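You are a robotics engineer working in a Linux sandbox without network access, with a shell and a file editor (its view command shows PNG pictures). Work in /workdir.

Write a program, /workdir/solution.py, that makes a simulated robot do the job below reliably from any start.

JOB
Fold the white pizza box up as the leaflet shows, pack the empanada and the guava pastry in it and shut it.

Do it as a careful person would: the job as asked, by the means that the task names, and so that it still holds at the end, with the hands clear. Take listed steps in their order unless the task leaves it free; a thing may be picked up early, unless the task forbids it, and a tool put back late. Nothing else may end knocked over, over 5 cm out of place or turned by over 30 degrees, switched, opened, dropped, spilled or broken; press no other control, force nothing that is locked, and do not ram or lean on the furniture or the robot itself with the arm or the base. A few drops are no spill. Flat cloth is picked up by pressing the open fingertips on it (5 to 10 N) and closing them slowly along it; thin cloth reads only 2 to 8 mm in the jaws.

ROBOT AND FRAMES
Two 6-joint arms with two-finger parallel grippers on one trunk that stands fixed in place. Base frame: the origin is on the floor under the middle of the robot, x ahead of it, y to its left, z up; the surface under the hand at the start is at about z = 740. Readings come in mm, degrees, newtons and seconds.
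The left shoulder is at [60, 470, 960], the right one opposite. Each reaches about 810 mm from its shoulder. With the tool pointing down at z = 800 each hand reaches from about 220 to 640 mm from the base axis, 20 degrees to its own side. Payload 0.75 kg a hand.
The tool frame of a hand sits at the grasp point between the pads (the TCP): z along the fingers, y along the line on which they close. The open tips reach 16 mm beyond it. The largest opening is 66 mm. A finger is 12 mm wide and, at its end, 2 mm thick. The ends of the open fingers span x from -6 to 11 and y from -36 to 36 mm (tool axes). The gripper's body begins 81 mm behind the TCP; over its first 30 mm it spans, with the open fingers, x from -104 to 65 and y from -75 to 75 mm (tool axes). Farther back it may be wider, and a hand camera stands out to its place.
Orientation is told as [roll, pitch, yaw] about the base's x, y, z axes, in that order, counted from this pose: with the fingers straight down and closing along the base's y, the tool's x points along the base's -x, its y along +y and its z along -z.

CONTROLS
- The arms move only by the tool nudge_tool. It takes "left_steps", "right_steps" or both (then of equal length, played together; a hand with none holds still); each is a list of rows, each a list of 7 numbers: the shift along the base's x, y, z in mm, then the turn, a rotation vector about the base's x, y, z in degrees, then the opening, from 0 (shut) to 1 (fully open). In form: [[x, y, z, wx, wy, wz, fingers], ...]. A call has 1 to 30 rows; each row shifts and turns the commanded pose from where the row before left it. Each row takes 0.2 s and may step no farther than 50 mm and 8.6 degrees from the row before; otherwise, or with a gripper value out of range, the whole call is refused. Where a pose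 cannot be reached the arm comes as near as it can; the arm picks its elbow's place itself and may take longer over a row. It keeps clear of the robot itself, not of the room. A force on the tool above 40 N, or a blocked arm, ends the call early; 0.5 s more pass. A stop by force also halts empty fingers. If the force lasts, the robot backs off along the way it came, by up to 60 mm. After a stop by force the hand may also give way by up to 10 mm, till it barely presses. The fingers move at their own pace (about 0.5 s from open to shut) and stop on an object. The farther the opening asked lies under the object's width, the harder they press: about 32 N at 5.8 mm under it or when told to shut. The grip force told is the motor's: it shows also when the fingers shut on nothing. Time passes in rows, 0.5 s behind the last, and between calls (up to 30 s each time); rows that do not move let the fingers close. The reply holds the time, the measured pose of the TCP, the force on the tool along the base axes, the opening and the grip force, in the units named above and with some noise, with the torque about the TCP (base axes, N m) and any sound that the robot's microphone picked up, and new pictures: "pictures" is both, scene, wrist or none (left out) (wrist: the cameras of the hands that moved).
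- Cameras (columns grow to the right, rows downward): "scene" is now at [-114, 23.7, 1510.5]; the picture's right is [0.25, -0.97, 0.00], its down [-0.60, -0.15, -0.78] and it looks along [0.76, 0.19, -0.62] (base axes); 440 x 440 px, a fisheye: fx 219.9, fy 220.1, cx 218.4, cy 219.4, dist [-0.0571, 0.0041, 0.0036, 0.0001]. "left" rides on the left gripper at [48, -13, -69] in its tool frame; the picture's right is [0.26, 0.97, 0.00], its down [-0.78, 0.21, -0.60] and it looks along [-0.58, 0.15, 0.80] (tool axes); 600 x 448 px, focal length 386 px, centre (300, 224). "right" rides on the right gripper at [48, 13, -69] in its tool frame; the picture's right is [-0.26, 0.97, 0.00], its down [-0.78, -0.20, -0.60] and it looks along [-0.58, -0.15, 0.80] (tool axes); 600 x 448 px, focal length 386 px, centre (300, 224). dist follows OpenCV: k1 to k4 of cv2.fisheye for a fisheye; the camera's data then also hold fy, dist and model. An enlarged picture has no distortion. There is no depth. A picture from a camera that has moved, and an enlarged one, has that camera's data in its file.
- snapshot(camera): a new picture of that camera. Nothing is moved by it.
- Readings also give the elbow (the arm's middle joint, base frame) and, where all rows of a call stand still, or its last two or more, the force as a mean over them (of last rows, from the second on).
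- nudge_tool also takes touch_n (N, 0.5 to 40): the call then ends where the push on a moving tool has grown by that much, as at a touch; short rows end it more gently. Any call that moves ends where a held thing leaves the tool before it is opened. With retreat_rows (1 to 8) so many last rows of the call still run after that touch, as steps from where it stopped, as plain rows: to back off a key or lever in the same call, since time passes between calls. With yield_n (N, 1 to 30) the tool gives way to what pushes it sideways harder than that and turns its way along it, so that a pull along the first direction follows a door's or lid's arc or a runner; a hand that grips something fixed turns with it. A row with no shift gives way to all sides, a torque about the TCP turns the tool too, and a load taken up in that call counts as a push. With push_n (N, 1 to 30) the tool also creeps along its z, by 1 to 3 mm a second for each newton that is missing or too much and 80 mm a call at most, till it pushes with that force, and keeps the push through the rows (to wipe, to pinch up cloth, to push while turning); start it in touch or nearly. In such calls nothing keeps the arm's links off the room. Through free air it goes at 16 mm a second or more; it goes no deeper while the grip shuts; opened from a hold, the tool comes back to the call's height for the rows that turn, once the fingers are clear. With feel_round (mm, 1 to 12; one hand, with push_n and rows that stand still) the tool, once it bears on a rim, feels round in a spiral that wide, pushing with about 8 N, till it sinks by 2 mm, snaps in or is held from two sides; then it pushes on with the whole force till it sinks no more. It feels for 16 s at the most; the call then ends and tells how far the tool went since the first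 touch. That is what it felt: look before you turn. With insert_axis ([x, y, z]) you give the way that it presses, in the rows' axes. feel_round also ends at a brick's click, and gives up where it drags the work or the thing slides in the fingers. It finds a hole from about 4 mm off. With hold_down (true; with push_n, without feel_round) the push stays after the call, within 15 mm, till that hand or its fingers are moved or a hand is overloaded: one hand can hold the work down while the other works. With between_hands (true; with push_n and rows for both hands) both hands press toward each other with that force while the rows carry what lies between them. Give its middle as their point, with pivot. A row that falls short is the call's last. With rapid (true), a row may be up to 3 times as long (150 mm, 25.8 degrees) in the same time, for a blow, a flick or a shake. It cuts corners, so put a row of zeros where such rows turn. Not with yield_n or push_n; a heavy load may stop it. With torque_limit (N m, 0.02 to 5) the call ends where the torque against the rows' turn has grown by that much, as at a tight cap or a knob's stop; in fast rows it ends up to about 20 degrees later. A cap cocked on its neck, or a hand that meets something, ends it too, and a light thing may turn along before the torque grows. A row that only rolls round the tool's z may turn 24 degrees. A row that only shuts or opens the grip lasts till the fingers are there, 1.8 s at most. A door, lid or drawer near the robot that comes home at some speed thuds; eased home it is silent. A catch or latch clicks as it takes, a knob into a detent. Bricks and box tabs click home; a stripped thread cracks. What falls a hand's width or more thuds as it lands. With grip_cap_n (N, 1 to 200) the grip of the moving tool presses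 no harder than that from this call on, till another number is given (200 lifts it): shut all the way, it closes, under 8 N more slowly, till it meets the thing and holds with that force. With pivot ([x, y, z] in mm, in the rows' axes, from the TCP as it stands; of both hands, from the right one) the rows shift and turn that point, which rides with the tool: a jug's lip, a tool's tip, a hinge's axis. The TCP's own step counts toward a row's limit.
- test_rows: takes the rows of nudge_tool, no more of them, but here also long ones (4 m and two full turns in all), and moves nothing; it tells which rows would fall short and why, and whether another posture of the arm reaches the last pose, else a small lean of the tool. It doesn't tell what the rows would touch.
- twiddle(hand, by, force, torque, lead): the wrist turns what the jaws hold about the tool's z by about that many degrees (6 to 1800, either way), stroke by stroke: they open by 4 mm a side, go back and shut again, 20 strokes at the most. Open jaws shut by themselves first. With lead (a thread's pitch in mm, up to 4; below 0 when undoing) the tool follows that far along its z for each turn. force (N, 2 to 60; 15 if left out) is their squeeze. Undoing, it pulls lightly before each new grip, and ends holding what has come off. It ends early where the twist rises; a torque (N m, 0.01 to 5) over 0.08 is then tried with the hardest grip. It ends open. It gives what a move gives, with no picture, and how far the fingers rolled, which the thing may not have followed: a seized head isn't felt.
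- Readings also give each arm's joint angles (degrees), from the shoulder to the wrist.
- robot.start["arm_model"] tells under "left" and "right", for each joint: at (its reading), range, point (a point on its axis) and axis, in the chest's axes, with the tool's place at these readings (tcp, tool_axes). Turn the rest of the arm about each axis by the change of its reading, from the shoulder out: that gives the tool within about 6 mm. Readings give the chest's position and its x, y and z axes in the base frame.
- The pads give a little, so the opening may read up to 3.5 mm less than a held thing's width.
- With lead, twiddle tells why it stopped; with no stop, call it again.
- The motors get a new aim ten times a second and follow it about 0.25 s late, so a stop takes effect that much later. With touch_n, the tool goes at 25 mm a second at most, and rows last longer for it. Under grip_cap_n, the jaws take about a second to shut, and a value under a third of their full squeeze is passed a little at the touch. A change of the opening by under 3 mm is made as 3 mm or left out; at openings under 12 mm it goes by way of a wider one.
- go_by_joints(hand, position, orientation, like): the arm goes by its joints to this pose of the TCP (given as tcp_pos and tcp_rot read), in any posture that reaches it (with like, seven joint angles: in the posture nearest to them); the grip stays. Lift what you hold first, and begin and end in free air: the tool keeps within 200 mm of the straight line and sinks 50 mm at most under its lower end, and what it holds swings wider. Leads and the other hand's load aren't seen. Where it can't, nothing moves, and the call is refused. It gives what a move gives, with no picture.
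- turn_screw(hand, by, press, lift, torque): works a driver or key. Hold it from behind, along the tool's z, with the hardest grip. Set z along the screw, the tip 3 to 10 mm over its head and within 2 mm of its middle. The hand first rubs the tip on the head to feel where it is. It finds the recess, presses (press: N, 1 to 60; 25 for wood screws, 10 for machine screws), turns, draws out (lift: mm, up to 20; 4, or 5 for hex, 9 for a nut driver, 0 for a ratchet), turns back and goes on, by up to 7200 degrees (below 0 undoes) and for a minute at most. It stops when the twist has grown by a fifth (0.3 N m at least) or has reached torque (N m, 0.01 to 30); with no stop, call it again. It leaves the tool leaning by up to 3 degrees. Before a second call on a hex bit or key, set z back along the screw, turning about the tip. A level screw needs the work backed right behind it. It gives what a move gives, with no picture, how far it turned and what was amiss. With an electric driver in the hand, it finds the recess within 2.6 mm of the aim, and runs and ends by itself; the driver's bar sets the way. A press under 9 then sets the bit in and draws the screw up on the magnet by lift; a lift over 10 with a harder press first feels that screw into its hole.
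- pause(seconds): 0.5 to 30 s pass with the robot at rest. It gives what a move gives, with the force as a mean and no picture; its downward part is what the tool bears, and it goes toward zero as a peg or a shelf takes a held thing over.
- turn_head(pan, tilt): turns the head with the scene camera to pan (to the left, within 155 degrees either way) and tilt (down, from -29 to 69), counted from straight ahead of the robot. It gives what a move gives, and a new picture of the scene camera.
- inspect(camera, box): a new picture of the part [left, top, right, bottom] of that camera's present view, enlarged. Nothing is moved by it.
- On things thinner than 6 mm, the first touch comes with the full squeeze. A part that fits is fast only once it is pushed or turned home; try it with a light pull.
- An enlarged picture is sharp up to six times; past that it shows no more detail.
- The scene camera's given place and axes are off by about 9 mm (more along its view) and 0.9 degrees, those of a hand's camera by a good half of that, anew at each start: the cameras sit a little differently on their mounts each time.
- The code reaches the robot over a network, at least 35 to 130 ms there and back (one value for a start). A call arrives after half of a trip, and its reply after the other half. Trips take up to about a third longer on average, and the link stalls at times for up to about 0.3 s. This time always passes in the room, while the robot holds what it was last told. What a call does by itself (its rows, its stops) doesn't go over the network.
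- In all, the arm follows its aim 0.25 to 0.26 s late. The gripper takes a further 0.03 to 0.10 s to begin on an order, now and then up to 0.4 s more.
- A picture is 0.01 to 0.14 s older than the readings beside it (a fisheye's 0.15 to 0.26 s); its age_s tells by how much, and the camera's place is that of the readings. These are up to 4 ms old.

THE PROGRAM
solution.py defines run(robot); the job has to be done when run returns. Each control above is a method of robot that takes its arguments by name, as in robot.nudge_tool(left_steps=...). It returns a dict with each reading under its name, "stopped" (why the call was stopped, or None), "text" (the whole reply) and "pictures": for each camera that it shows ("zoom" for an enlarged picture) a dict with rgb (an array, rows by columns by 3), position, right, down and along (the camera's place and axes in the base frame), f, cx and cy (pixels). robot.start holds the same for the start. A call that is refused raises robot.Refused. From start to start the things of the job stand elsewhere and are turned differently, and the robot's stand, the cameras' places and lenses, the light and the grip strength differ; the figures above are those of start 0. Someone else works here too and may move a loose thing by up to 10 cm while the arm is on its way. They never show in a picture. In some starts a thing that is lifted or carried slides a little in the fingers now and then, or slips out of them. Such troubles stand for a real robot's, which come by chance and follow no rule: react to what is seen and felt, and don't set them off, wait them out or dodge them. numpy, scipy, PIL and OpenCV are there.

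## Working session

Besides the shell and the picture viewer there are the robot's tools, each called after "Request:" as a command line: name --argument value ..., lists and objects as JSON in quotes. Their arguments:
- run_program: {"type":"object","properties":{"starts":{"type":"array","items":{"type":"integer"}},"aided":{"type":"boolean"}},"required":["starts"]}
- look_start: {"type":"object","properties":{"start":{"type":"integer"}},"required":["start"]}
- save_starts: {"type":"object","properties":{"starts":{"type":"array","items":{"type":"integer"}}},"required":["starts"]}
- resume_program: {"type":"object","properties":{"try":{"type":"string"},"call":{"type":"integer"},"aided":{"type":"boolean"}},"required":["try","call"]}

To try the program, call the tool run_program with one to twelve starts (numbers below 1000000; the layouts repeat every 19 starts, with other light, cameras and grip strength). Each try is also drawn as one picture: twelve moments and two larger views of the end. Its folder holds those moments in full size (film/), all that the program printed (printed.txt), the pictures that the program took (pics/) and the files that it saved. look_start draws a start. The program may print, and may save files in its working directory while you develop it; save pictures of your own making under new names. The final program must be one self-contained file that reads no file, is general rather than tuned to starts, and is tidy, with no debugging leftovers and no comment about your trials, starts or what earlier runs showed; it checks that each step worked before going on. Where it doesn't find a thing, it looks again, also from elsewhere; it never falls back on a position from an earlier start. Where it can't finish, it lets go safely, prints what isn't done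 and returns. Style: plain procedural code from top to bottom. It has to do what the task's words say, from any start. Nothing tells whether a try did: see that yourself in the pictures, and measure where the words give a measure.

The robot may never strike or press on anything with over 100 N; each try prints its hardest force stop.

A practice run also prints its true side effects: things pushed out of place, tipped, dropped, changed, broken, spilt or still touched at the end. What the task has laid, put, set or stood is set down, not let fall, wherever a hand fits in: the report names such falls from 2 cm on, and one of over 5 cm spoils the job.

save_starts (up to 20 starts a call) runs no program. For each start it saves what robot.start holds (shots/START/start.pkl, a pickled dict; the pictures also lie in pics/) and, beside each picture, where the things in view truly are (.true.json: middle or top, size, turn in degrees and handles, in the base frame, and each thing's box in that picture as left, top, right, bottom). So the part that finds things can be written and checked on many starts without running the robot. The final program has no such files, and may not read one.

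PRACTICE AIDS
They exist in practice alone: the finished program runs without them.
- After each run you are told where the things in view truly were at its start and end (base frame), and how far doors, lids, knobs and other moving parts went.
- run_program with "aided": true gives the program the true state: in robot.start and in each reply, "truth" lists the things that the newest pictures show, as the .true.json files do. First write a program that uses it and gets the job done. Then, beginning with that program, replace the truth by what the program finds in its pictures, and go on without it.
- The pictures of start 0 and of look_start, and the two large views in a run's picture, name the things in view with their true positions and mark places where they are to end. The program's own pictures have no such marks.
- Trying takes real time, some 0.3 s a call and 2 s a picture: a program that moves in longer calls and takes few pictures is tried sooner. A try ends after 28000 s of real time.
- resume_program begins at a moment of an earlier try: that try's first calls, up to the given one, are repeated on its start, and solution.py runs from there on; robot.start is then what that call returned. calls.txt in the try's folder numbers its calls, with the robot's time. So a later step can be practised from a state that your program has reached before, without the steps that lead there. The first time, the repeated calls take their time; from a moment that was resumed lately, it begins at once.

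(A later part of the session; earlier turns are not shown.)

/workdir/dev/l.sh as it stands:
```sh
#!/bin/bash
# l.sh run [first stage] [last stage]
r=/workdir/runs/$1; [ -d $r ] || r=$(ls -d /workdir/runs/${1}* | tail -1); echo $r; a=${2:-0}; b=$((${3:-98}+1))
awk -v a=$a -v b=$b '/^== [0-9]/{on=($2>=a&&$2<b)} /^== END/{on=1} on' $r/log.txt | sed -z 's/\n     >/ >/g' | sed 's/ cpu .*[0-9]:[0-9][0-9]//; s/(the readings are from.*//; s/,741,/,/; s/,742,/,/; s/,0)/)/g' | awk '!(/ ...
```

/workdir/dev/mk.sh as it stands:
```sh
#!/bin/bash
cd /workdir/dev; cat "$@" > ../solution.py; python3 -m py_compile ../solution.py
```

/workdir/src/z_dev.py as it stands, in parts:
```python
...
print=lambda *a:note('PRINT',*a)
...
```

View /workdir/runs/109_start158/film.png

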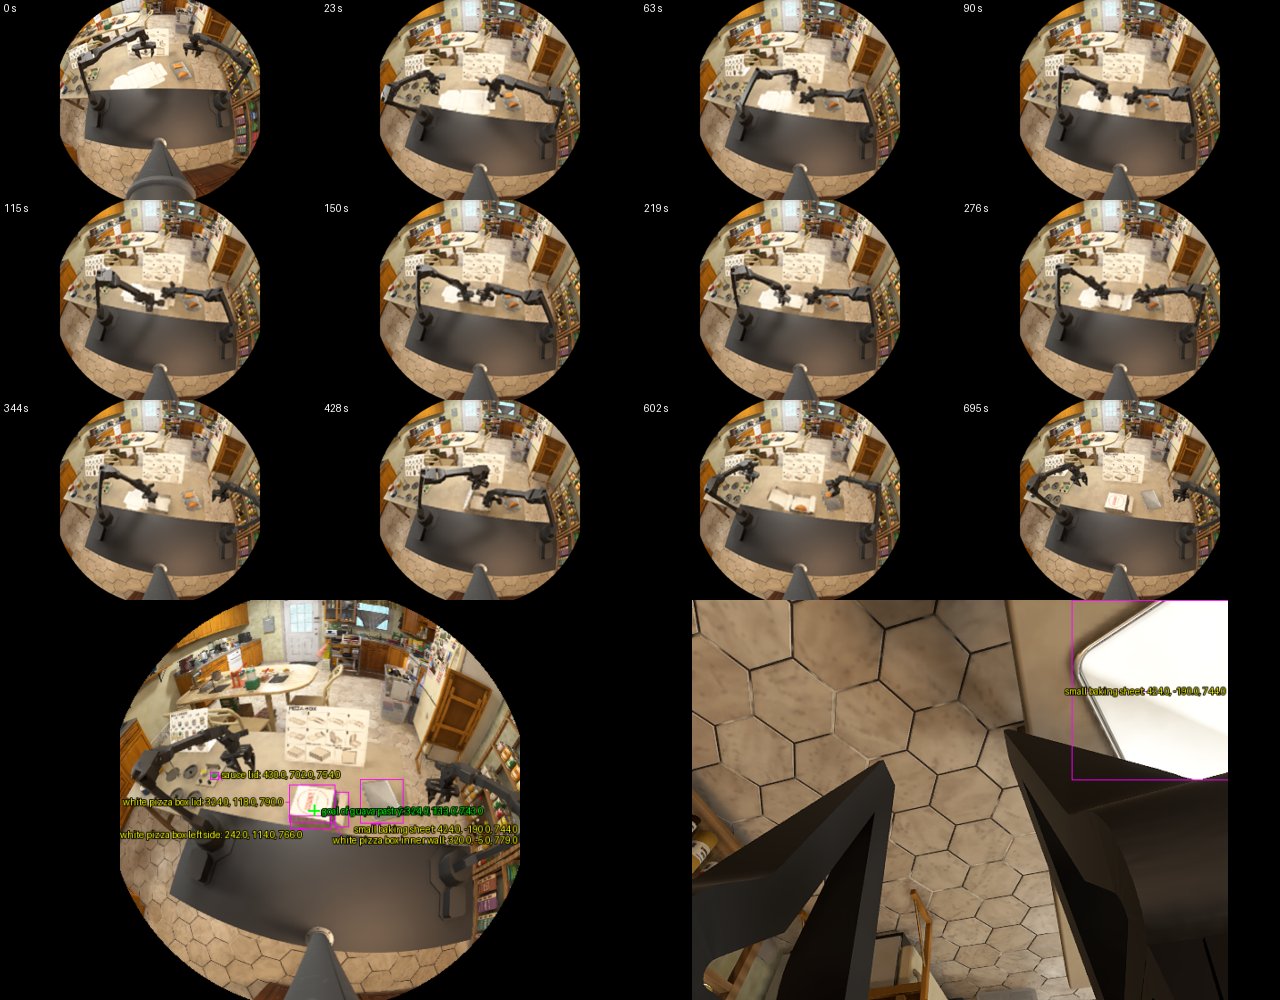

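```bash
cd /workdir/runs; head -c 1500 109_start158/calls.txt; echo; for s in 150 151 158; do echo == $s; grep -n -i "stop\|limit" 109_start$s/calls.txt | cut -c1-200 | head; done; cat /workdir/src/z_dev.py
```

```text
1 1.9 s go_by_joints
2 3.4 s go_by_joints
3 4.7 s turn_head
4 4.9 s inspect
5 5.5 s inspect
6 10.4 s nudge_tool
7 12.9 s nudge_tool
8 14.0 s nudge_tool
9 14.9 s nudge_tool
10 18.1 s nudge_tool
11 18.3 s inspect
12 19.8 s nudge_tool
13 19.9 s inspect
14 23.2 s nudge_tool
15 25.7 s nudge_tool
16 29.0 s nudge_tool
17 33.2 s nudge_tool
18 33.3 s inspect
19 33.9 s inspect
20 39.1 s nudge_tool
21 40.6 s nudge_tool
22 41.7 s nudge_tool
23 42.5 s nudge_tool
24 45.8 s nudge_tool
25 46.0 s inspect
26 51.0 s nudge_tool
27 51.2 s inspect
28 55.4 s nudge_tool
29 56.6 s nudge_tool
30 58.5 s nudge_tool
31 61.5 s nudge_tool
32 63.5 s nudge_tool
33 64.7 s nudge_tool
34 67.4 s nudge_tool
35 70.4 s nudge_tool
36 79.1 s pause
37 80.9 s nudge_tool
38 84.4 s nudge_tool
39 84.6 s inspect
40 85.2 s inspect
41 89.9 s nudge_tool
42 92.2 s nudge_tool
43 93.3 s nudge_tool
44 94.1 s nudge_tool
45 97.4 s nudge_tool
46 97.6 s inspect
47 102.7 s nudge_tool
48 102.9 s inspect
49 107.1 s nudge_tool
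50 108.4 s nudge_tool
51 110.3 s nudge_tool
52 113.4 s nudge_tool
53 115.2 s nudge_tool
54 116.5 s nudge_tool
55 119.2 s nudge_tool
56 122.3 s nudge_tool
57 130.9 s pause
58 132.8 s nudge_tool
59 136.5 s nudge_tool
60 136.6 s inspect
61 141.7 s nudge_tool
62 142.6 s nudge_tool
63 142.8 s inspect
64 146.8 s nudge_tool
65 150.3 s nudge_tool
66 157.9 s pause
67 159.6 s nudge_tool
68 162.9 s nudge_tool
69 163.0 s inspect
70 163.8 s inspect
71 168.3 s nudge_tool
72 170.3 s nudge_tool
73 171.4 s nudge_tool
74 172.3 s nud
== 150
== 151
== 158
import pickle,sys,glob,time,traceback,os
np.set_printoptions(precision=1,suppress=True,linewidth=220,legacy='1.25')
DRY=None; SNAP=None; ERR=None
def note(*a):
    with open('log.txt','a') as f: f.write(' '.join('%.2f'%x if isinstance(x,(float,np.floating)) else str(x) for x in a).replace('array','')+'\n')
print=lambda *a:note('PRINT',*a)
SHORT={('wall',-1):('LS','left side'),('wall',1):('RS','right side'),('back ear',-1):('LBE','left back ear'),('back ear',1):('RBE','right back ear'),('front ear',-1):('LFE','left front ear'),('front ear',1):('RFE','right front ear'),'back':('BW','back wall'),'front':('FW','front wall'),'ridge':('WT','wall top'),'inner':('IW','inner wall'),'lid':('LID','lid'),'flap':('FLAP','lid flap'),('wing',-1):('LW','left lid wing'),('wing',1):('RW','right lid wing')}
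def things(r): return {x['name']:x for x in r.get('truth') or []}
def angles(r):
    T=things(r); b=T.get('white pizza box'); new={k:T['white pizza box '+n]['now'] for k,(_,n) in SHORT.items() if 'white pizza box '+n in T}
    out=[f"{SHORT[k][0]}={v:.0f}" for k,v in new.items() if abs(v-S.shown.get(k,0))>1.5]
    S.shown.update({k:v for k,v in new.items() if abs(v-S.shown.get(k,0))>1.5}); S.true.update(new)
    for k,n in(('box','white pizza box'),('emp','empanada'),('pas','guava pastry')):
        if n in T:
            v=(*map(int,T[n]['centre']),int(T[n]['yaw']),T[n]['tilt']); S.true[k]=v
            if abs(np.subtract(v,S.shown.get(k,(0,)*5))).max()>1: out.append(f'{k}={v}'.replace(' ','')); S.shown[k]=v
    if out: note('     >',*out)
def true_folds(t): return {k:(t['ridge']+t.get('inner',0))/2 if k=='ridge' else v for k,v in t.items() if k in PANELS and k!='inner'}
def true_place(T):
    P,Q=([[0,0]],[T['white pizza box']['centre'][:2]]) if 'white pizza box' in T else ([],[])
    for n,p in(('left side',(-81.5,0)),('right side',(81.5,0)),('front wall',(0,-86.3)),('back wall',(0,86.3))):
        if 'white pizza box '+n in T: P.append(p); Q.append(T['white pizza box '+n]['pivot'][:2])
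    if len(P)<2: return None
    P,Q=np.array(P,float)@[1,1j],np.array(Q,float)@[1,1j]
    a=np.angle(((Q-Q.mean())*np.conj(P-P.mean())).sum()); c=Q.mean()-P.mean()*np.exp(1j*a)
    return np.array([c.real,c.imag,np.degrees(a)])
def save():
    pickle.dump({k:(v if k!='arm' else {h:dict(vars(a),goal=tuple(a.goal)) for h,a in v.items()}) for k,v in vars(S).items() if k not in('robot','reply','raw')},open(f'st_{S.n}.pkl','wb'))
def restore(robot):
    S.robot=robot; S.reply=robot.start; q={h:inverse(h,*read_pose(robot.start,h)) for h in SIDE}; best=[]
    for f in glob.glob('/workdir/runs/0[7-9]*/st_*.pkl')+glob.glob('/workdir/runs/[1-9]*/st_*.pkl'):
        d=pickle.load(open(f,'rb')); best.append((round(sum(abs(d['arm'][h]['q']-q[h]).max() for h in SIDE),1),-os.path.getmtime(f),f))
    miss,_,f=min(best); note('resume',f,miss); assert miss<1
    S.view=S.home=(10,55); S.calibrated=True; S.rolled=pickle.load(open(f,'rb'))['fold']['front']>80
    for k,v in pickle.load(open(f,'rb')).items():
        setattr(S,k,{h:SimpleNamespace(**dict(a,goal=Goal(*a['goal']))) for h,a in v.items()} if k=='arm' else v)
_call,_go,_calibrate,_head_picture,_hand_picture=call,go,calibrate,head_picture,hand_picture
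def call(name,**kw):
    S.n+=1; r=S.raw=_call(name,**kw)
    extra=[l for l in r.get('text','').split('\n') if l and not l.startswith(('stops so','left_','right_','t:','chest','head','left joints','right joints'))]
    if extra and name in('nudge_tool','go_by_joints','pause'): note('   text:',*[e[:230] for e in extra])
    if name!='nudge_tool': angles(r)
    return r
def caller():
    f=sys._getframe(2)
    while f.f_code.co_name in('hurry','go','step_back','head_picture'): f=f.f_back
    return f'{f.f_code.co_name[:12]}:{f.f_lineno-f.f_code.co_firstlineno}'
def go(left=None,right=None,**kw):
    tag=caller(); S.tag=tag
    try: return _go(left,right,**kw)
    finally:
        for h,w in(('left',left),('right',right)):
            if w and hasattr(S,'box') and not DRY:
                g=S.arm[h].goal; t=tip(h); f=lambda x,k=0:','.join('%.*f'%(k,y) for y in x)
                if t[2]<260: note(S.n,tag,h[0],f(t),'e',f(t-S.axes.T@(g.p+g.R@g.point-on_box(0,0,0))),'F',f(S.axes.T@np.array(S.reply[h+'_wrist_force'])),'w%.0f/%.0f'%(S.reply[h+'_grip_width'],S.reply[h+'_finger_force']))
        if not DRY: angles(S.raw)
        if SNAP and tag.startswith(SNAP[0]):
            S.n+=1; p=_head_picture(around(S.box,*SNAP[1:])+[0,0,30]); S.n-=1; cv2.imwrite(f'snap_{S.n:03d}.png',p['rgb'][...,::-1])
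def keep(kind,picture,**more):
    if not DRY: pickle.dump(dict({k:v for k,v in picture.items() if k not in('white','dark','rgb')},png=cv2.imencode('.png',picture['rgb'])[1],head=S.head,things=things(S.raw),bias=S.bias,box=getattr(S,'box',None),fold=dict(S.fold),true=dict(S.true),**more),open(f'{kind}_{S.n:03d}.pkl','wb'))
def head_picture(points):
    p=_head_picture(points); S.last=None; keep('zoom',p,tag=caller(),expected=getattr(S,'expected',None)); return p
def hand_picture(hand,reply):
    p=_hand_picture(hand,reply); keep(hand,p,offset=S.arm[hand].offset,mount=S.arm[hand].mount); return p
def calibrate():
    ok=_calibrate(); t=true_place(things(S.raw))
    if t is not None: S.bias=S.box-t; note('bias',S.bias)
    return ok
_look=globals().get('look')
def look(expected={}):
    S.expected=dict(expected)
    if DRY: S.fold.update(expected); return
    if not S.calibrated: find_blank(); return
    if _look and not USE_TRUTH: _look(expected)
    else:
        S.fold.update(expected)
        head_picture(around(S.box,(-150,190),(-215,370)))
        t=true_place(things(S.raw))
        if t is not None: set_box(t+S.bias)
        S.fold.update(true_folds(S.true))
    t=true_place(things(S.raw))
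    if ERR and list(expected)==['lid'] and S.stage==19 and not S.attempt: set_box(S.box+ERR)
    if expected or t is None: note('   seen',S.box,folds())
    if t is not None and S.bias is not None and not USE_TRUTH: note('   look',caller(),'err',S.box-S.bias-t,*[f'{SHORT[k][0]}={S.fold[k]:.0f}({v:.0f})' for k,v in true_folds(S.true).items() if abs(S.fold[k]-v)>5 and 'white pizza box '+SHORT[k][1] in things(S.raw)])
def folds(): return ' '.join(f'{SHORT[k][0]}={v:.0f}' for k,v in S.fold.items() if k in SHORT and abs(v)>4)
def dev_run(robot,first=0,last=99,tries=2,snap=None,err=None):
    global SNAP,ERR; SNAP=snap; ERR=err
    try:
        if robot.start['t']>1 or DRY and first: restore(robot); first=S.stage if first is None else first
        else: first=first or 0; S.n=0; S.true={}; S.shown={}; S.bias=None; begin(robot)
        for S.stage,(what,step,*arguments) in list(enumerate(STEPS))[first:last+1]:
            save(); note('==',S.stage,what,'call',S.n,'t',S.reply.get('t'),'cpu',time.process_time(),time.strftime('%T'))
            for S.attempt in range(tries+3*(step is pack)):
                try:
                    if S.attempt: note('RETRY',what)
                    if S.attempt and step is not get_ready: look(S.fold); slide(S.place,3)
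                    if step(*arguments): break
                except Hitch as hitch: note('HITCH',what,S.tag,hitch); let_go()
            else: note('FAILED',what); return
        S.stage+=1; save(); note('== END call',S.n,'t',S.reply.get('t'),time.strftime('%T'))
    except Exception as e:
        note('CRASH',repr(e),[(f.name,f.lineno) for f in traceback.extract_tb(e.__traceback__)])
        if DRY: raise
```

```bash
cd /workdir/runs; for s in 150 151 158; do echo == $s; awk '{printf "%s:%s:%s ", $1,$2,substr($4,1,3)} END{print ""}' 109_start$s/calls.txt | tr ' ' '\n' | sed -n 108,165p | tr '\n' ' '; echo; done; W=200 /workdir/dev/l.sh 107_start139 8 9 | head -70
```

```text
== 150
108:247.9:nud 109:249.7:nud 110:252.6:nud 111:255.2:nud 112:256.4:nud 113:259.3:nud 114:259.4:ins 115:264.4:nud 116:264.5:ins 117:267.8:nud 118:269.6:nud 119:271.0:nud 120:274.0:nud 121:279.6:pau 122:281.5:nud 123:282.5:nud 124:284.7:nud 125:287.7:nud 126:289.7:nud 127:292.5:nud 128:292.6:ins 129:295.8:nud 130:298.0:nud 131:299.0:nud 132:299.8:nud 133:302.2:nud 134:302.4:ins 135:306.2:nud 136:307.1:nud 137:307.1:ins 138:310.4:nud 139:311.4:nud 140:313.0:nud 141:314.2:nud 142:315.6:nud 143:316.6:nud 144:317.9:nud 145:318.8:nud 146:320.1:nud 147:321.7:nud 148:322.8:nud 149:324.1:nud 150:325.1:nud 151:326.6:nud 152:328.4:nud 153:329.2:nud 154:330.6:nud 155:332.0:nud 156:335.1:nud 157:335.9:go_ 158:337.3:nud 159:338.7:nud 160:341.3:nud 161:342.2:go_ 162:342.3:ins 163:346.5:nud 164:347.6:nud 165:348.7:nud 
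== 151
108:246.6:nud 109:248.0:nud 110:249.8:nud 111:252.5:nud 112:255.1:nud 113:256.1:nud 114:258.9:nud 115:259.0:ins 116:263.9:nud 117:264.7:nud 118:264.8:ins 119:268.1:nud 120:269.9:nud 121:271.4:nud 122:274.4:nud 123:280.0:pau 124:281.8:nud 125:282.8:nud 126:285.1:nud 127:288.1:nud 128:290.1:nud 129:292.9:nud 130:292.9:ins 131:295.9:nud 132:298.1:nud 133:299.1:nud 134:299.9:nud 135:302.3:nud 136:302.4:ins 137:306.4:nud 138:307.3:nud 139:307.4:ins 140:310.2:nud 141:311.2:nud 142:312.8:nud 143:314.0:nud 144:315.4:nud 145:316.9:nud 146:317.8:nud 147:318.6:nud 148:319.9:nud 149:320.8:nud 150:322.8:nud 151:323.8:nud 152:324.7:nud 153:326.2:nud 154:328.0:nud 155:328.8:nud 156:330.2:nud 157:331.6:nud 158:334.6:nud 159:335.4:go_ 160:336.8:nud 161:338.2:nud 162:341.0:nud 163:341.8:go_ 164:341.9:ins 165:346.2:nud 
== 158
108:251.9:nud 109:253.1:nud 110:254.7:nud 111:256.6:nud 112:259.4:nud 113:262.1:nud 114:263.2:nud 115:266.0:nud 116:266.2:ins 117:271.4:nud 118:272.3:nud 119:272.5:ins 120:275.9:nud 121:277.8:nud 122:279.2:nud 123:282.3:nud 124:287.9:pau 125:289.8:nud 126:290.8:nud 127:293.1:nud 128:296.1:nud 129:298.2:nud 130:301.1:nud 131:301.3:ins 132:304.4:nud 133:307.0:nud 134:308.1:nud 135:309.0:nud 136:311.5:nud 137:311.7:ins 138:315.7:nud 139:315.8:ins 140:319.0:nud 141:320.1:nud 142:321.7:nud 143:322.9:nud 144:324.4:nud 145:325.5:nud 146:326.9:nud 147:327.8:nud 148:329.1:nud 149:330.2:nud 150:331.9:nud 151:333.0:nud 152:334.1:nud 153:335.1:nud 154:336.9:nud 155:337.9:nud 156:339.3:nud 157:340.8:nud 158:343.9:nud 159:344.8:go_ 160:346.2:nud 161:347.7:nud 162:350.3:nud 163:351.2:go_ 164:351.4:ins 165:352.2:ins 
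/workdir/runs/107_start139
== 8 crease its ridge call 116 t 261.70
117 pin:4 l -0,44,1 e -0,2,-2 F 2,-1,16 w0/23
   look look_again:2 err [ 0.6 -0.  -0.2] RFE=92(82)
119 crease_ridge:7 r -2,-177,78 e -2,-1,0 F -4,-6,3 w40/0
120 crease_ridge:7 r -2,-128,30 e -2,0,0 F -4,-8,4 w40/0
121 crease_ridge:8 r -1,-127,31 e -1,2,1 F -5,-6,7 w2/29 > WT=5 IW=5
122 crease_ridge:11 r 0,-134,5 e 0,0,-1 F -5,-13,6 w2/29 > FW=-0 WT=87 IW=8
124 crease_ridge:13 r -0,-127,29 e -0,-2,-3 F -4,-12,-0 w2/29 > FW=31 WT=49 IW=2
125 crease_ridge:14 r -3,-126,31 e -3,0,-2 F -1,-1,-2 w33/0 > FW=20
126 crease_ridge:15 r -3,-130,4 e -3,-1,-1 F -4,-8,3 w66/0
127 crease_ridge:16 r -2,-89,48 e -2,3,4 F -6,-11,6 w66/0 > RS=82 RFE=88 FW=84
128 crease_ridge:17 r -1,-178,75 e -1,2,2 F 5,7,-4 w66/0 > RFE=82 FW=41
129 crease_ridge:18 r 13,-555,156 e -3,2,2 F 8,5,-1 w66/0
   seen [346.2 153.9  -3.7] FW=40 WT=24 LS=86 LBE=58 LFE=88 RS=85 RBE=56 RFE=92
   look crease_ridge:18 err [ 0.4  0.2 -0.2] RFE=92(82)
== 9 roll the front wall in call 130 t 294.80
131 slide:9 l -0,44,1 e -0,2,-2 F -1,1,10 w0/23 > box=(337,158,-4)
132 drag:9 l 1,45,0 e 1,1,-1 F -4,9,10 w0/23 > FW=37 box=(324,86,-5)
133 drag:12 l -0,37,-0 e 2,0,-1 F -3,8,12 w0/23 > box=(323,79,-5)
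134 drag:13 l -1,42,0 e -1,-2,-1 F 6,-8,-3 w0/22 > box=(322,83,-5)
135 slide:11 l -6,265,197 e 1,-0,1 F 2,-1,-7 w0/22 > box=(322,85,-5)
   look slide:11 err [ 0.6 -0.  -0.2]
137 pin:4 l -1,45,-0 e -1,3,-3 F 0,3,19 w0/22
   look look_again:2 err [ 0.8  0.6 -0.2] RFE=91(82)
139 roll_front:10 r -3,-140,63 e -3,1,1 F -4,-6,4 w50/0
140 creep:4 r -3,-128,62 e -3,0,-0 F -5,-7,2 w50/0
141 creep:4 r -1,-102,70 e -3,0,-1 F -4,-8,2 w50/0 > FW=58 WT=54
142 creep:4 r -1,-85,71 e -4,-0,-2 F -6,-9,2 w50/0 > RFE=85 FW=70 WT=58
143 creep:4 r -0,-67,66 e -4,-0,-3 F -0,-0,4 w40/1 > RFE=89 FW=80 WT=66
144 creep:4 r -0,-61,60 e -4,-0,-3 F -1,-3,-5 w37/1 > RFE=97 FW=85 WT=70 IW=5
145 creep:4 r -0,-57,56 e -4,2,-2 F -4,-7,6 w38/1 > RS=85 LFE=93 RFE=103 FW=90 WT=73
146 creep:4 r 0,-59,47 e -4,1,-6 F -4,-8,6 w38/1 > LS=89 RS=90 LFE=90 RFE=97 FW=88 WT=90 IW=8
147 creep:4 r 0,-59,43 e -3,0,-5 F -3,-8,7 w33/2 > RFE=94 WT=95 IW=13
148 creep:4 r 1,-58,40 e -3,0,-2 F -4,-11,12 w33/1 > RS=92 IW=16
150 creep:4 l -1,43,-0 e -1,2,-3 F -8,11,22 w0/22
150 creep:4 r 0,-60,29 e -3,0,-4 F 0,1,3 w29/1 > RFE=90 FW=90 WT=98 IW=37
150 creep:4 r 0,-60,29 e -3,0,-4 F 0,1,3 w29/1
151 creep:4 r 1,-65,22 e -2,-1,-5 F -3,-7,6 w26/2 > IW=52
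152 creep:4 r 1,-70,21 e -2,1,-3 F -5,-10,6 w20/17 > IW=59
153 seat:1 r -0,-79,12 e -0,1,0 F -6,-13,4 w28/1 > FW=89 IW=61
154 seat:2 r 0,-85,14 e 0,-2,2 F 1,3,-0 w9/29 > RS=89 FW=90 WT=69 IW=111 box=(323,83,-5)
155 <genexpr>:0 r 1,-85,13 e 1,-0,1 F 5,11,2 w9/14
156 <genexpr>:0 r 0,-85,13 e 0,-0,1 F -2,-4,14 w9/12 > WT=76 IW=104
157 <genexpr>:0 r 1,-85,10 e 1,-0,-2 F 1,2,15 w9/10 > WT=80 IW=101
158 roll_front:19 r -0,-85,12 e -0,-2,-4 F 6,15,-3 w33/0
159 roll_front:20 r 31,-453,153 e -1,0,-1 F 7,3,-1 w33/0
   seen [330.7  81.1  -4.1] FW=91 WT=94 LS=88 LBE=58 LFE=86 RS=91 RBE=55 RFE=96
   look roll_front:20 err [1.1 0.2 0. ] RFE=96(90)
   look is_rolled:3 err [-0.1 -0.1 -0.1]
== END call 320 t 690.10 07:56:06
```

```bash
cd /workdir/runs; grep -H "HITCH" */log.txt | grep -i "roll" | cut -c1-190 | tail -30; grep -H "roll" */printed.txt | cut -c1-170 | tail; echo; for d in 107_*; do echo $d; grep -A1 -E "seat:[12]|genexpr" $d/log.txt | grep -v "^--" | sed -z 's/\n     >/ >/g' | grep -E "^[0-9]+ (seat|<gen)" | cut -c1-150; done
```

```text
070_start7/log.txt:HITCH roll the front wall in roll_front:11 stopped in row 4 (right hand): the held thing left the tool; the commanded pose is now the measured one
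070_start9/log.txt:HITCH roll the front wall in drag:9 stopped in row 5 (left hand): the force on the tool passed its limit at 40 N (the readings are from after the stop); the commanded pose
072_start7/log.txt:HITCH roll the front wall in <genexpr>:0 stopped in row 3 (right hand): the force on the tool passed its limit at 40 N (the readings are from after the stop); the commande
073_start7/log.txt:HITCH roll the front wall in seat:1 stopped in row 2 (right hand): the force on the tool passed its limit at 40 N (the readings are from after the stop); the commanded pos
082_start14/log.txt:HITCH roll the front wall in creep:4 stopped in row 2 (right hand): the force on the tool passed its limit at 40 N (the readings are from after the stop); the commanded p
082_start9/log.txt:HITCH roll the front wall in creep:4 stopped in row 2 (right hand): the force on the tool passed its limit at 40 N (the readings are from after the stop); the commanded po
082_start9/log.txt:HITCH roll the front wall in creep:4 stopped in row 2 (right hand): the force on the tool passed its limit at 40 N (the readings are from after the stop); the commanded po
083_start1/log.txt:HITCH roll the front wall in creep:4 stopped in row 2 (right hand): the force on the tool passed its limit at 40 N (the readings are from after the stop); the commanded po
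083_start10/log.txt:HITCH roll the front wall in creep:4 stopped in row 2 (right hand): the force on the tool passed its limit at 40 N (the readings are from after the stop); the commanded p
083_start15/log.txt:HITCH roll the front wall in creep:4 stopped in row 2 (right hand): the force on the tool passed its limit at 40 N (the readings are from after the stop); the commanded p
083_start9/log.txt:HITCH roll the front wall in creep:4 stopped in row 2 (left hand): the force on the tool passed its limit at 42 N (the readings are from after the stop); the commanded pos
083_start9/log.txt:HITCH roll the front wall in creep:4 stopped in row 1 (right hand): the force on the tool passed its limit at 40 N (the readings are from after the stop); the commanded po
083_start9/log.txt:HITCH roll the front wall in creep:4 stopped in row 1 (right hand): the force on the tool passed its limit at 40 N (the readings are from after the stop); the commanded po
092_start21/log.txt:HITCH roll the front wall in seat:2 stopped in row 2 (left hand): the force on the tool passed its limit at 40 N (the readings are from after the stop); the commanded pos
092_start21/log.txt:HITCH roll the front wall in let_go:8 the box is not to be seen
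092_start21/log.txt:HITCH roll the front wall in let_go:8 the box is not to be seen
092_start21/log.txt:HITCH roll the front wall in let_go:8 the box is not to be seen
008_start0/printed.txt:    r=go(pictures='wrist',step=40,turn=7.5,**{h:view_pose(h,W(0,50-s*(70+v),0),upright(lean,toward*s,roll*s),d) for h,s in SIDE.items()})
094_start102/printed.txt:Not done: fold the near front ear, fold the far front ear, fold the near back ear, fold the far back ear, raise the front wall, crease its ridge,
109_start150/printed.txt:Could not yet roll the front wall in: stopped in row 2 (left hand): the force on the tool passed its limit at 40 N (the readings are from after t
109_start151/printed.txt:Could not yet roll the front wall in: stopped in row 2 (left hand): the force on the tool passed its limit at 40 N (the readings are from after t
109_start151/printed.txt:Could not yet roll the front wall in: the card has jammed
109_start151/printed.txt:Could not yet roll the front wall in: the card has jammed
109_start151/printed.txt:Could not yet roll the front wall in: the card has jammed
109_start151/printed.txt:Not done: roll the front wall in, crease the far back ear, crease the near back ear, loosen the lid, raise the back wall, fold the near wing, fol
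109_start158/printed.txt:Could not yet roll the front wall in: stopped in row 2 (left hand): the force on the tool passed its limit at 40 N (the readings are from after t

107_start133
153 seat:1 r -1,-79,11 e -1,1,-1 F -0,-1,5 w28/5 > FW=89
154 seat:2 r -1,-81,12 e -1,2,-0 F 5,8,0 w19/20 > RS=89 FW=90 WT=79 IW=86
155 seat:1 r -1,-79,11 e -1,1,-1 F -6,-14,3 w28/0 > FW=88 WT=85 IW=70
156 seat:2 r -0,-82,12 e -0,1,-0 F 3,6,-3 w17/19 > FW=90 WT=75 IW=92
157 seat:1 r -1,-80,11 e -1,-0,-1 F -8,-16,3 w25/1 > FW=88 WT=85 IW=74
158 seat:2 r 0,-86,12 e 0,-3,-0 F 3,5,2 w9/24 > FW=90 WT=70 IW=110 box=(339,77,741,-4,0)
159 <genexpr>:0 r 0,-85,12 e 0,-0,-0 F 6,10,1 w9/14
160 <genexpr>:0 r 0,-85,11 e 0,-0,-1 F -1,-1,12 w9/12 > WT=77 IW=104
161 <genexpr>:0 r 0,-86,9 e 0,-1,-3 F -1,-7,11 w9/10 > WT=80 IW=101
107_start134
151 seat:1 r -1,-79,13 e -1,1,1 F -7,-15,4 w28/1
152 seat:2 r 0,-84,13 e 0,-1,1 F -3,-4,12 w9/33 > LS=89 RS=89 FW=90 WT=69 IW=111
153 <genexpr>:0 r -0,-84,13 e -0,1,1 F 8,17,1 w9/13 > WT=71 IW=110
154 <genexpr>:0 r -0,-84,12 e -0,1,0 F -4,-6,11 w9/13 > WT=73 IW=107
155 <genexpr>:0 r -0,-84,12 e -0,1,-0 F 5,10,15 w9/11 > WT=80 IW=100
107_start136
153 seat:1 r -1,-79,12 e -1,1,-0 F -5,-13,4 w28/1 > IW=58
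154 seat:2 r -1,-82,13 e -1,1,1 F 3,10,-0 w17/23 > RS=88 RFE=91 FW=90 WT=74 IW=94
155 seat:1 r -1,-80,10 e -1,-0,-2 F -6,-13,3 w28/0 > RFE=90 FW=88 WT=82 IW=76
156 seat:2 r -0,-87,11 e -0,-4,-1 F 5,13,1 w9/23 > FW=90 WT=70 IW=110
157 <genexpr>:0 r -0,-86,11 e -0,-1,-1 F 5,13,-0 w9/14
158 <genexpr>:0 r -0,-87,9 e -0,-2,-3 F -3,-6,10 w9/12 > WT=80 IW=101
107_start138
161 seat:1 r 0,-75,17 e 0,5,5 F -6,-11,8 w28/1
162 seat:2 r 0,-82,18 e 0,1,6 F 3,10,6 w9/33 > LS=89 RS=89 WT=69 IW=111 box=(336,80,741,-3,0)
163 <genexpr>:0 r 0,-82,18 e 0,3,6 F 6,15,2 w9/14
164 <genexpr>:0 r 0,-82,17 e 0,3,5 F 0,1,15 w9/10 > WT=80 IW=100
107_start139
153 seat:1 r -0,-79,12 e -0,1,0 F -6,-13,4 w28/1 > FW=89 IW=61
154 seat:2 r 0,-85,14 e 0,-2,2 F 1,3,-0 w9/29 > RS=89 FW=90 WT=69 IW=111 box=(323,83,741,-5,0)
155 <genexpr>:0 r 1,-85,13 e 1,-0,1 F 5,11,2 w9/14
156 <genexpr>:0 r 0,-85,13 e 0,-0,1 F -2,-4,14 w9/12 > WT=76 IW=104
157 <genexpr>:0 r 1,-85,10 e 1,-0,-2 F 1,2,15 w9/10 > WT=80 IW=101
107_start140
161 seat:1 r -0,-79,11 e -0,1,-1 F -5,-16,4 w28/1
162 seat:2 r 0,-85,13 e 0,-2,1 F 4,15,1 w9/33 > FW=90 WT=69 IW=111
163 <genexpr>:0 r 0,-85,13 e 0,-0,1 F 4,14,2 w9/13
164 <genexpr>:0 r 1,-85,12 e 1,-0,-0 F -4,-10,14 w9/10 > WT=80 IW=101
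107_start141
158 seat:1 r -1,-79,12 e -1,1,-0 F -4,-6,5 w28/0
159 seat:2 r 0,-84,13 e 0,-1,1 F 8,15,-1 w9/31 > RS=89 FW=90 WT=69 IW=111
160 <genexpr>:0 r 0,-84,13 e 0,1,1 F 6,14,1 w9/16
161 <genexpr>:0 r 0,-85,11 e 0,0,-1 F -2,-3,10 w9/12 > WT=80 IW=101 box=(332,79,741,-4,0)
107_start142
153 seat:1 r -1,-79,12 e -1,1,-0 F -6,-12,4 w28/1 > IW=61
154 seat:2 r -0,-84,13 e -0,-1,1 F 5,12,0 w9/31 > RS=89 WT=69 IW=111
155 <genexpr>:0 r -0,-84,13 e -0,1,1 F 5,14,1 w9/15
156 <genexpr>:0 r -0,-85,12 e -0,0,-0 F 4,8,13 w9/13 > WT=77 IW=103
157 <genexpr>:0 r -1,-85,10 e -1,0,-2 F -0,-0,13 w9/10 > WT=80 IW=100
107_start144
157 seat:1 r -1,-79,12 e -1,1,-0 F -6,-12,5 w28/1 > LFE=90 FW=89
158 seat:2 r -0,-86,13 e -0,-3,1 F 4,10,-3 w9/33 > RS=89 FW=90 WT=69 IW=111
159 <genexpr>:0 r 0,-86,13 e 0,-1,1 F 7,13,0 w9/13
160 <genexpr>:0 r 0,-86,12 e 0,-1,0 F -0,-2,13 w9/14 > WT=77 IW=103
161 <genexpr>:0 r -0,-86,10 e -0,-1,-2 F 2,4,12 w9/10 > WT=80 IW=100
107_start145
157 seat:1 r -2,-79,12 e -2,1,-0 F -8,-14,4 w28/1
158 seat:2 r 0,-84,13 e 0,-1,1 F 5,13,-0 w9/26 > RS=89 FW=90 WT=70 IW=110 box=(331,78,741,-1,0)
159 <genexpr>:0 r -0,-84,13 e -0,1,1 F 8,15,0 w9/13
160 <genexpr>:0 r 0,-84,12 e 0,1,0 F 2,5,12 w9/10 > WT=78 IW=102
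161 <genexpr>:0 r 0,-84,12 e 0,1,0 F -2,-3,14 w9/10 > WT=80 IW=100
107_start146
156 seat:1 r -1,-79,11 e -1,1,-1 F -7,-15,5 w28/0
157 seat:2 r 0,-86,12 e 0,-3,-0 F 5,10,-1 w9/33 > RS=90 WT=69 IW=111
158 <genexpr>:0 r 0,-85,12 e 0,-0,-0 F 7,13,2 w9/14
159 <genexpr>:0 r 1,-86,11 e 1,-1,-1 F -0,-3,12 w9/14 > WT=77 IW=103
160 <genexpr>:0 r 0,-86,9 e 0,-1,-3 F 1,2,12 w9/10 > WT=80 IW=101
107_start147
158 seat:1 r -1,-80,15 e -1,0,3 F -6,-14,5 w28/1
159 seat:2 r 0,-86,16 e 0,-3,4 F 2,4,15 w9/33 > RS=89 WT=69 IW=111
160 <genexpr>:0 r -0,-86,15 e -0,-1,3 F 5,13,1 w9/13 > WT=74 IW=106
161 <genexpr>:0 r 0,-86,15 e 0,-1,3 F -4,-10,16 w9/10 > WT=80 IW=101
```

```bash
cd /workdir; cat > solution.py <<'E'
import numpy as np
def show(r):
    print(r['text'][:900])
    print([(x['name'][16:],x.get('now'),x['centre'],x.get('tilt')) for x in r.get('truth') or [] if x['name'].startswith('white') and any(k in x['name'] for k in('front','inner','top')) or x['name']=='white pizza box'])
def run(robot):
    show(robot.start)
    r=robot.inspect(camera='scene',box=[170,170,290,290]); show(r)
    r=robot.snapshot(camera='right')
E
cat src/mk.sh; sed -n 150,158p runs/109_start158/calls.txt
```

```text
#!/bin/bash
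# usage: mk.sh 'python lines for run()' [truth]
cd /workdir/src; (cat a_base.py b_model.py c_cam.py b_food.py; [ -f d_track.py ] && cat d_track.py; cat e_job.py z_dev.py; echo "USE_TRUTH=${2:-True}"; echo "def run(robot): $1") > ../solution.py; python3 -m py_compile ../solution.py
150 331.9 s nudge_tool
151 333.0 s nudge_tool
152 334.1 s nudge_tool
153 335.1 s nudge_tool
154 336.9 s nudge_tool
155 337.9 s nudge_tool
156 339.3 s nudge_tool
157 340.8 s nudge_tool
158 343.9 s nudge_tool
```

Request:
resume_program --try "109_start158" --call 154 --aided true

```text
start 158: the program ran to its end; ended at 337 s after 2 calls; force stops 0; side effects: takeout is still touched; takeout inner is still touched; picture: runs/110_start158/film.png
truly, at the start (base frame, mm): white pizza box middle [354.0, 127.0, 741.0], turned 26.0 degrees; empanada middle [369.0, -212.0, 755.0], turned -63.0 degrees; white pizza box inside top [354.0, 128.0, 743.0], turned 26.0 degrees; guava pastry middle [462.0, -176.0, 755.0], turned -73.0 degrees; small baking sheet middle [415.0, -194.0, 744.0], turned -69.0 degrees; white pizza box left side middle [259.0, 80.0, 741.0], turned to 0.0 degrees (shut 90.0, open 0.0); white pizza box front wall middle [403.0, 27.0, 741.0], turned to -0.0 degrees (shut 90.0, open 0.0); white pizza box left front ear middle [309.0, -20.0, 741.0], turned to -0.0 degrees (shut 90.0, open 0.0); white pizza box wall top middle [415.0, 3.0, 741.0], turned to -0.0 degrees (shut 90.0, open 0.0); white pizza box right side middle [449.0, 173.0, 741.0], turned to 0.0 degrees (shut 90.0, open 0.0); white pizza box back wall middle [306.0, 226.0, 741.0], turned to -0.0 degrees (shut 90.0, open 0.0); white pizza box inner wall middle [427.0, -21.0,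 741.0], turned to 0.0 degrees (shut 90.0, open 0.0); white pizza box right front ear middle [499.0, 72.0, 741.0], turned to -0.0 degrees (shut 90.0, open 0.0); white pizza box right back ear middle [401.0, 272.0, 741.0], turned to 0.0 degrees (shut 90.0, open 0.0); white pizza box lid middle [259.0, 321.0, 741.0], turned to 0.0 degrees (shut 90.0, open 0.0); white pizza box right lid wing middle [344.0, 366.0, 741.0], turned to 0.0 degrees (shut 90.0, open 0.0)
truly, at the end (base frame, mm): white pizza box middle [325.0, 85.0, 741.0], turned -5.0 degrees; empanada middle [369.0, -212.0, 755.0], turned -63.0 degrees; white pizza box inside top [325.0, 87.0, 743.0], turned -5.0 degrees; guava pastry middle [462.0, -176.0, 755.0], turned -73.0 degrees; white pizza box inner wall middle [318.0, 14.0, 767.0], turned to 61.3 degrees (shut 90.0, open 0.0); white pizza box front wall middle [317.0, -1.0, 766.0], turned to 88.7 degrees (shut 90.0, open 0.0); white pizza box wall top middle [317.0, 2.0, 789.0], turned to 97.3 degrees (shut 90.0, open 0.0); white pizza box right front ear middle [368.0, -2.0, 765.0], turned to 89.6 degrees (shut 90.0, open 0.0); white pizza box left front ear middle [265.0, 7.0, 766.0], turned to 89.5 degrees (shut 90.0, open 0.0); white pizza box back wall middle [335.0, 196.0, 741.0], turned to 0.2 degrees (shut 90.0, open 0.0); white pizza box right back ear middle [392.0, 178.0, 765.0], turned to 55.1 degrees (shut 90.0, open 0.0); white pizza box left back ear middle [275.0, 189.0, 765.0], turned to 55.3 degrees (shut 90.0, open 0.0); white pizza box right side middle [405.0, 78.0, 766.0], turned to 91.1 degrees (shut 90.0, open 0.0); white pizza box left side middle [243.0, 93.0, 766.0], turned to 90.0 degrees (shut 90.0, open 0.0); white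 pizza box lid middle [344.0, 301.0, 742.0], turned to -0.2 degrees (shut 90.0, open 0.0); white pizza box right lid wing middle [440.0, 295.0, 742.0], turned to 0.2 degrees (shut 90.0, open 0.0)
truly, parts that move: white pizza box left side turns from 90 (shut) to 0 (open) degrees: 0 at the start, 0 to 147.1 on the way, 90 at the end; white pizza box front wall turns from 90 (shut) to 0 (open) degrees: -0 at the start, -0.1 to 90.4 on the way, 88.7 at the end; white pizza box left front ear turns from 90 (shut) to 0 (open) degrees: -0 at the start, -29.5 to 143.5 on the way, 89.5 at the end; white pizza box wall top turns from 90 (shut) to 0 (open) degrees: -0 at the start, -0 to 97.8 on the way, 97.3 at the end; white pizza box right side turns from 90 (shut) to 0 (open) degrees: 0 at the start, 0 to 142 on the way, 91.1 at the end; white pizza box back wall turns from 90 (shut) to 0 (open) degrees: -0 at the start, -0.5 to 0.2 on the way, 0.2 at the end; white pizza box inner wall turns from 90 (shut) to 0 (open) degrees: 0 at the start, 0 to 61.4 on the way, 61.3 at the end; white pizza box right front ear turns from 90 (shut) to 0 (open) degrees: -0 at the start, -16.4 to 138.7 on the way, 89.6 at the end
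t: 336.9
left_tcp_pos: [325.7, 136.3, 752.0]
left_tcp_rot: [-24.0, -3.9, -11.5]
left_wrist_force: [-0.8, 6.5, 27.6]
left_mean force: [-0.16, 6.14, 27.49]
left_ft_torque: [-0.06, 0.57, -0.27]
left_grip_width: 0.0
left_finger_force: 25.9
left_joint angles: [43.0, 31.1, 0.0, 116.0, 49.3, 24.6, -13.2]
left_elbow: [211.1, 329.0, 1186.1]
right_tcp_pos: [325.8, -2.2, 772.3]
right_tcp_rot: [-6.4, 4.2, -2.9]
right_wrist_force: [-6.5, -10.9, 4.2]
right_mean force: [-6.21, -10.29, 5.4]
right_ft_torque: [0.34, -0.11, -0.03]
right_grip_width: 28.2
right_finger_force: 0.9
right_joint angles: [60.1, 56.7, 0.0, 53.7, 0.9, 77.3, 62.5]
right_elbow: [201.0, -224.1, 1075.1]
right joints allow a turn about the tool's z of: [110.0, -230.0]
chest position: [-0.4, 0.0, 960.1]
chest axes: [[1.0, 0.0, 0.0004], [0.0, 1.0, -0.0001], [-0.0004, 0.0001, 1.0]]
head pan, tilt: [10.0, 55.0]
[('', None, [325.0, 85.0, 741.0], 0), ('inner wall', 61.3, [318.0, 14.0, 767.0], None), ('front wall', 88.7, [317.0, -1.0, 766.0], None), ('wall top', 97.3, [317.0, 2.0, 789.0], None), ('right front ear', 89.6, [368.0, -2.0, 765.0], None), ('left front ear', 89.5, [265.0, 7.0, 766.0], None)]
3.39 times; it has an f, cx and cy of its own
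[('', None, [325.0, 85.0, 741.0], 0), ('inner wall', 61.3, [318.0, 14.0, 767.0], None), ('front wall', 88.7, [317.0, -1.0, 766.0], None), ('wall top', 97.3, [317.0, 2.0, 789.0], None), ('right front ear', 89.6, [368.0, -2.0, 765.0], None), ('left front ear', 89.5, [265.0, 7.0, 766.0], None)]
```

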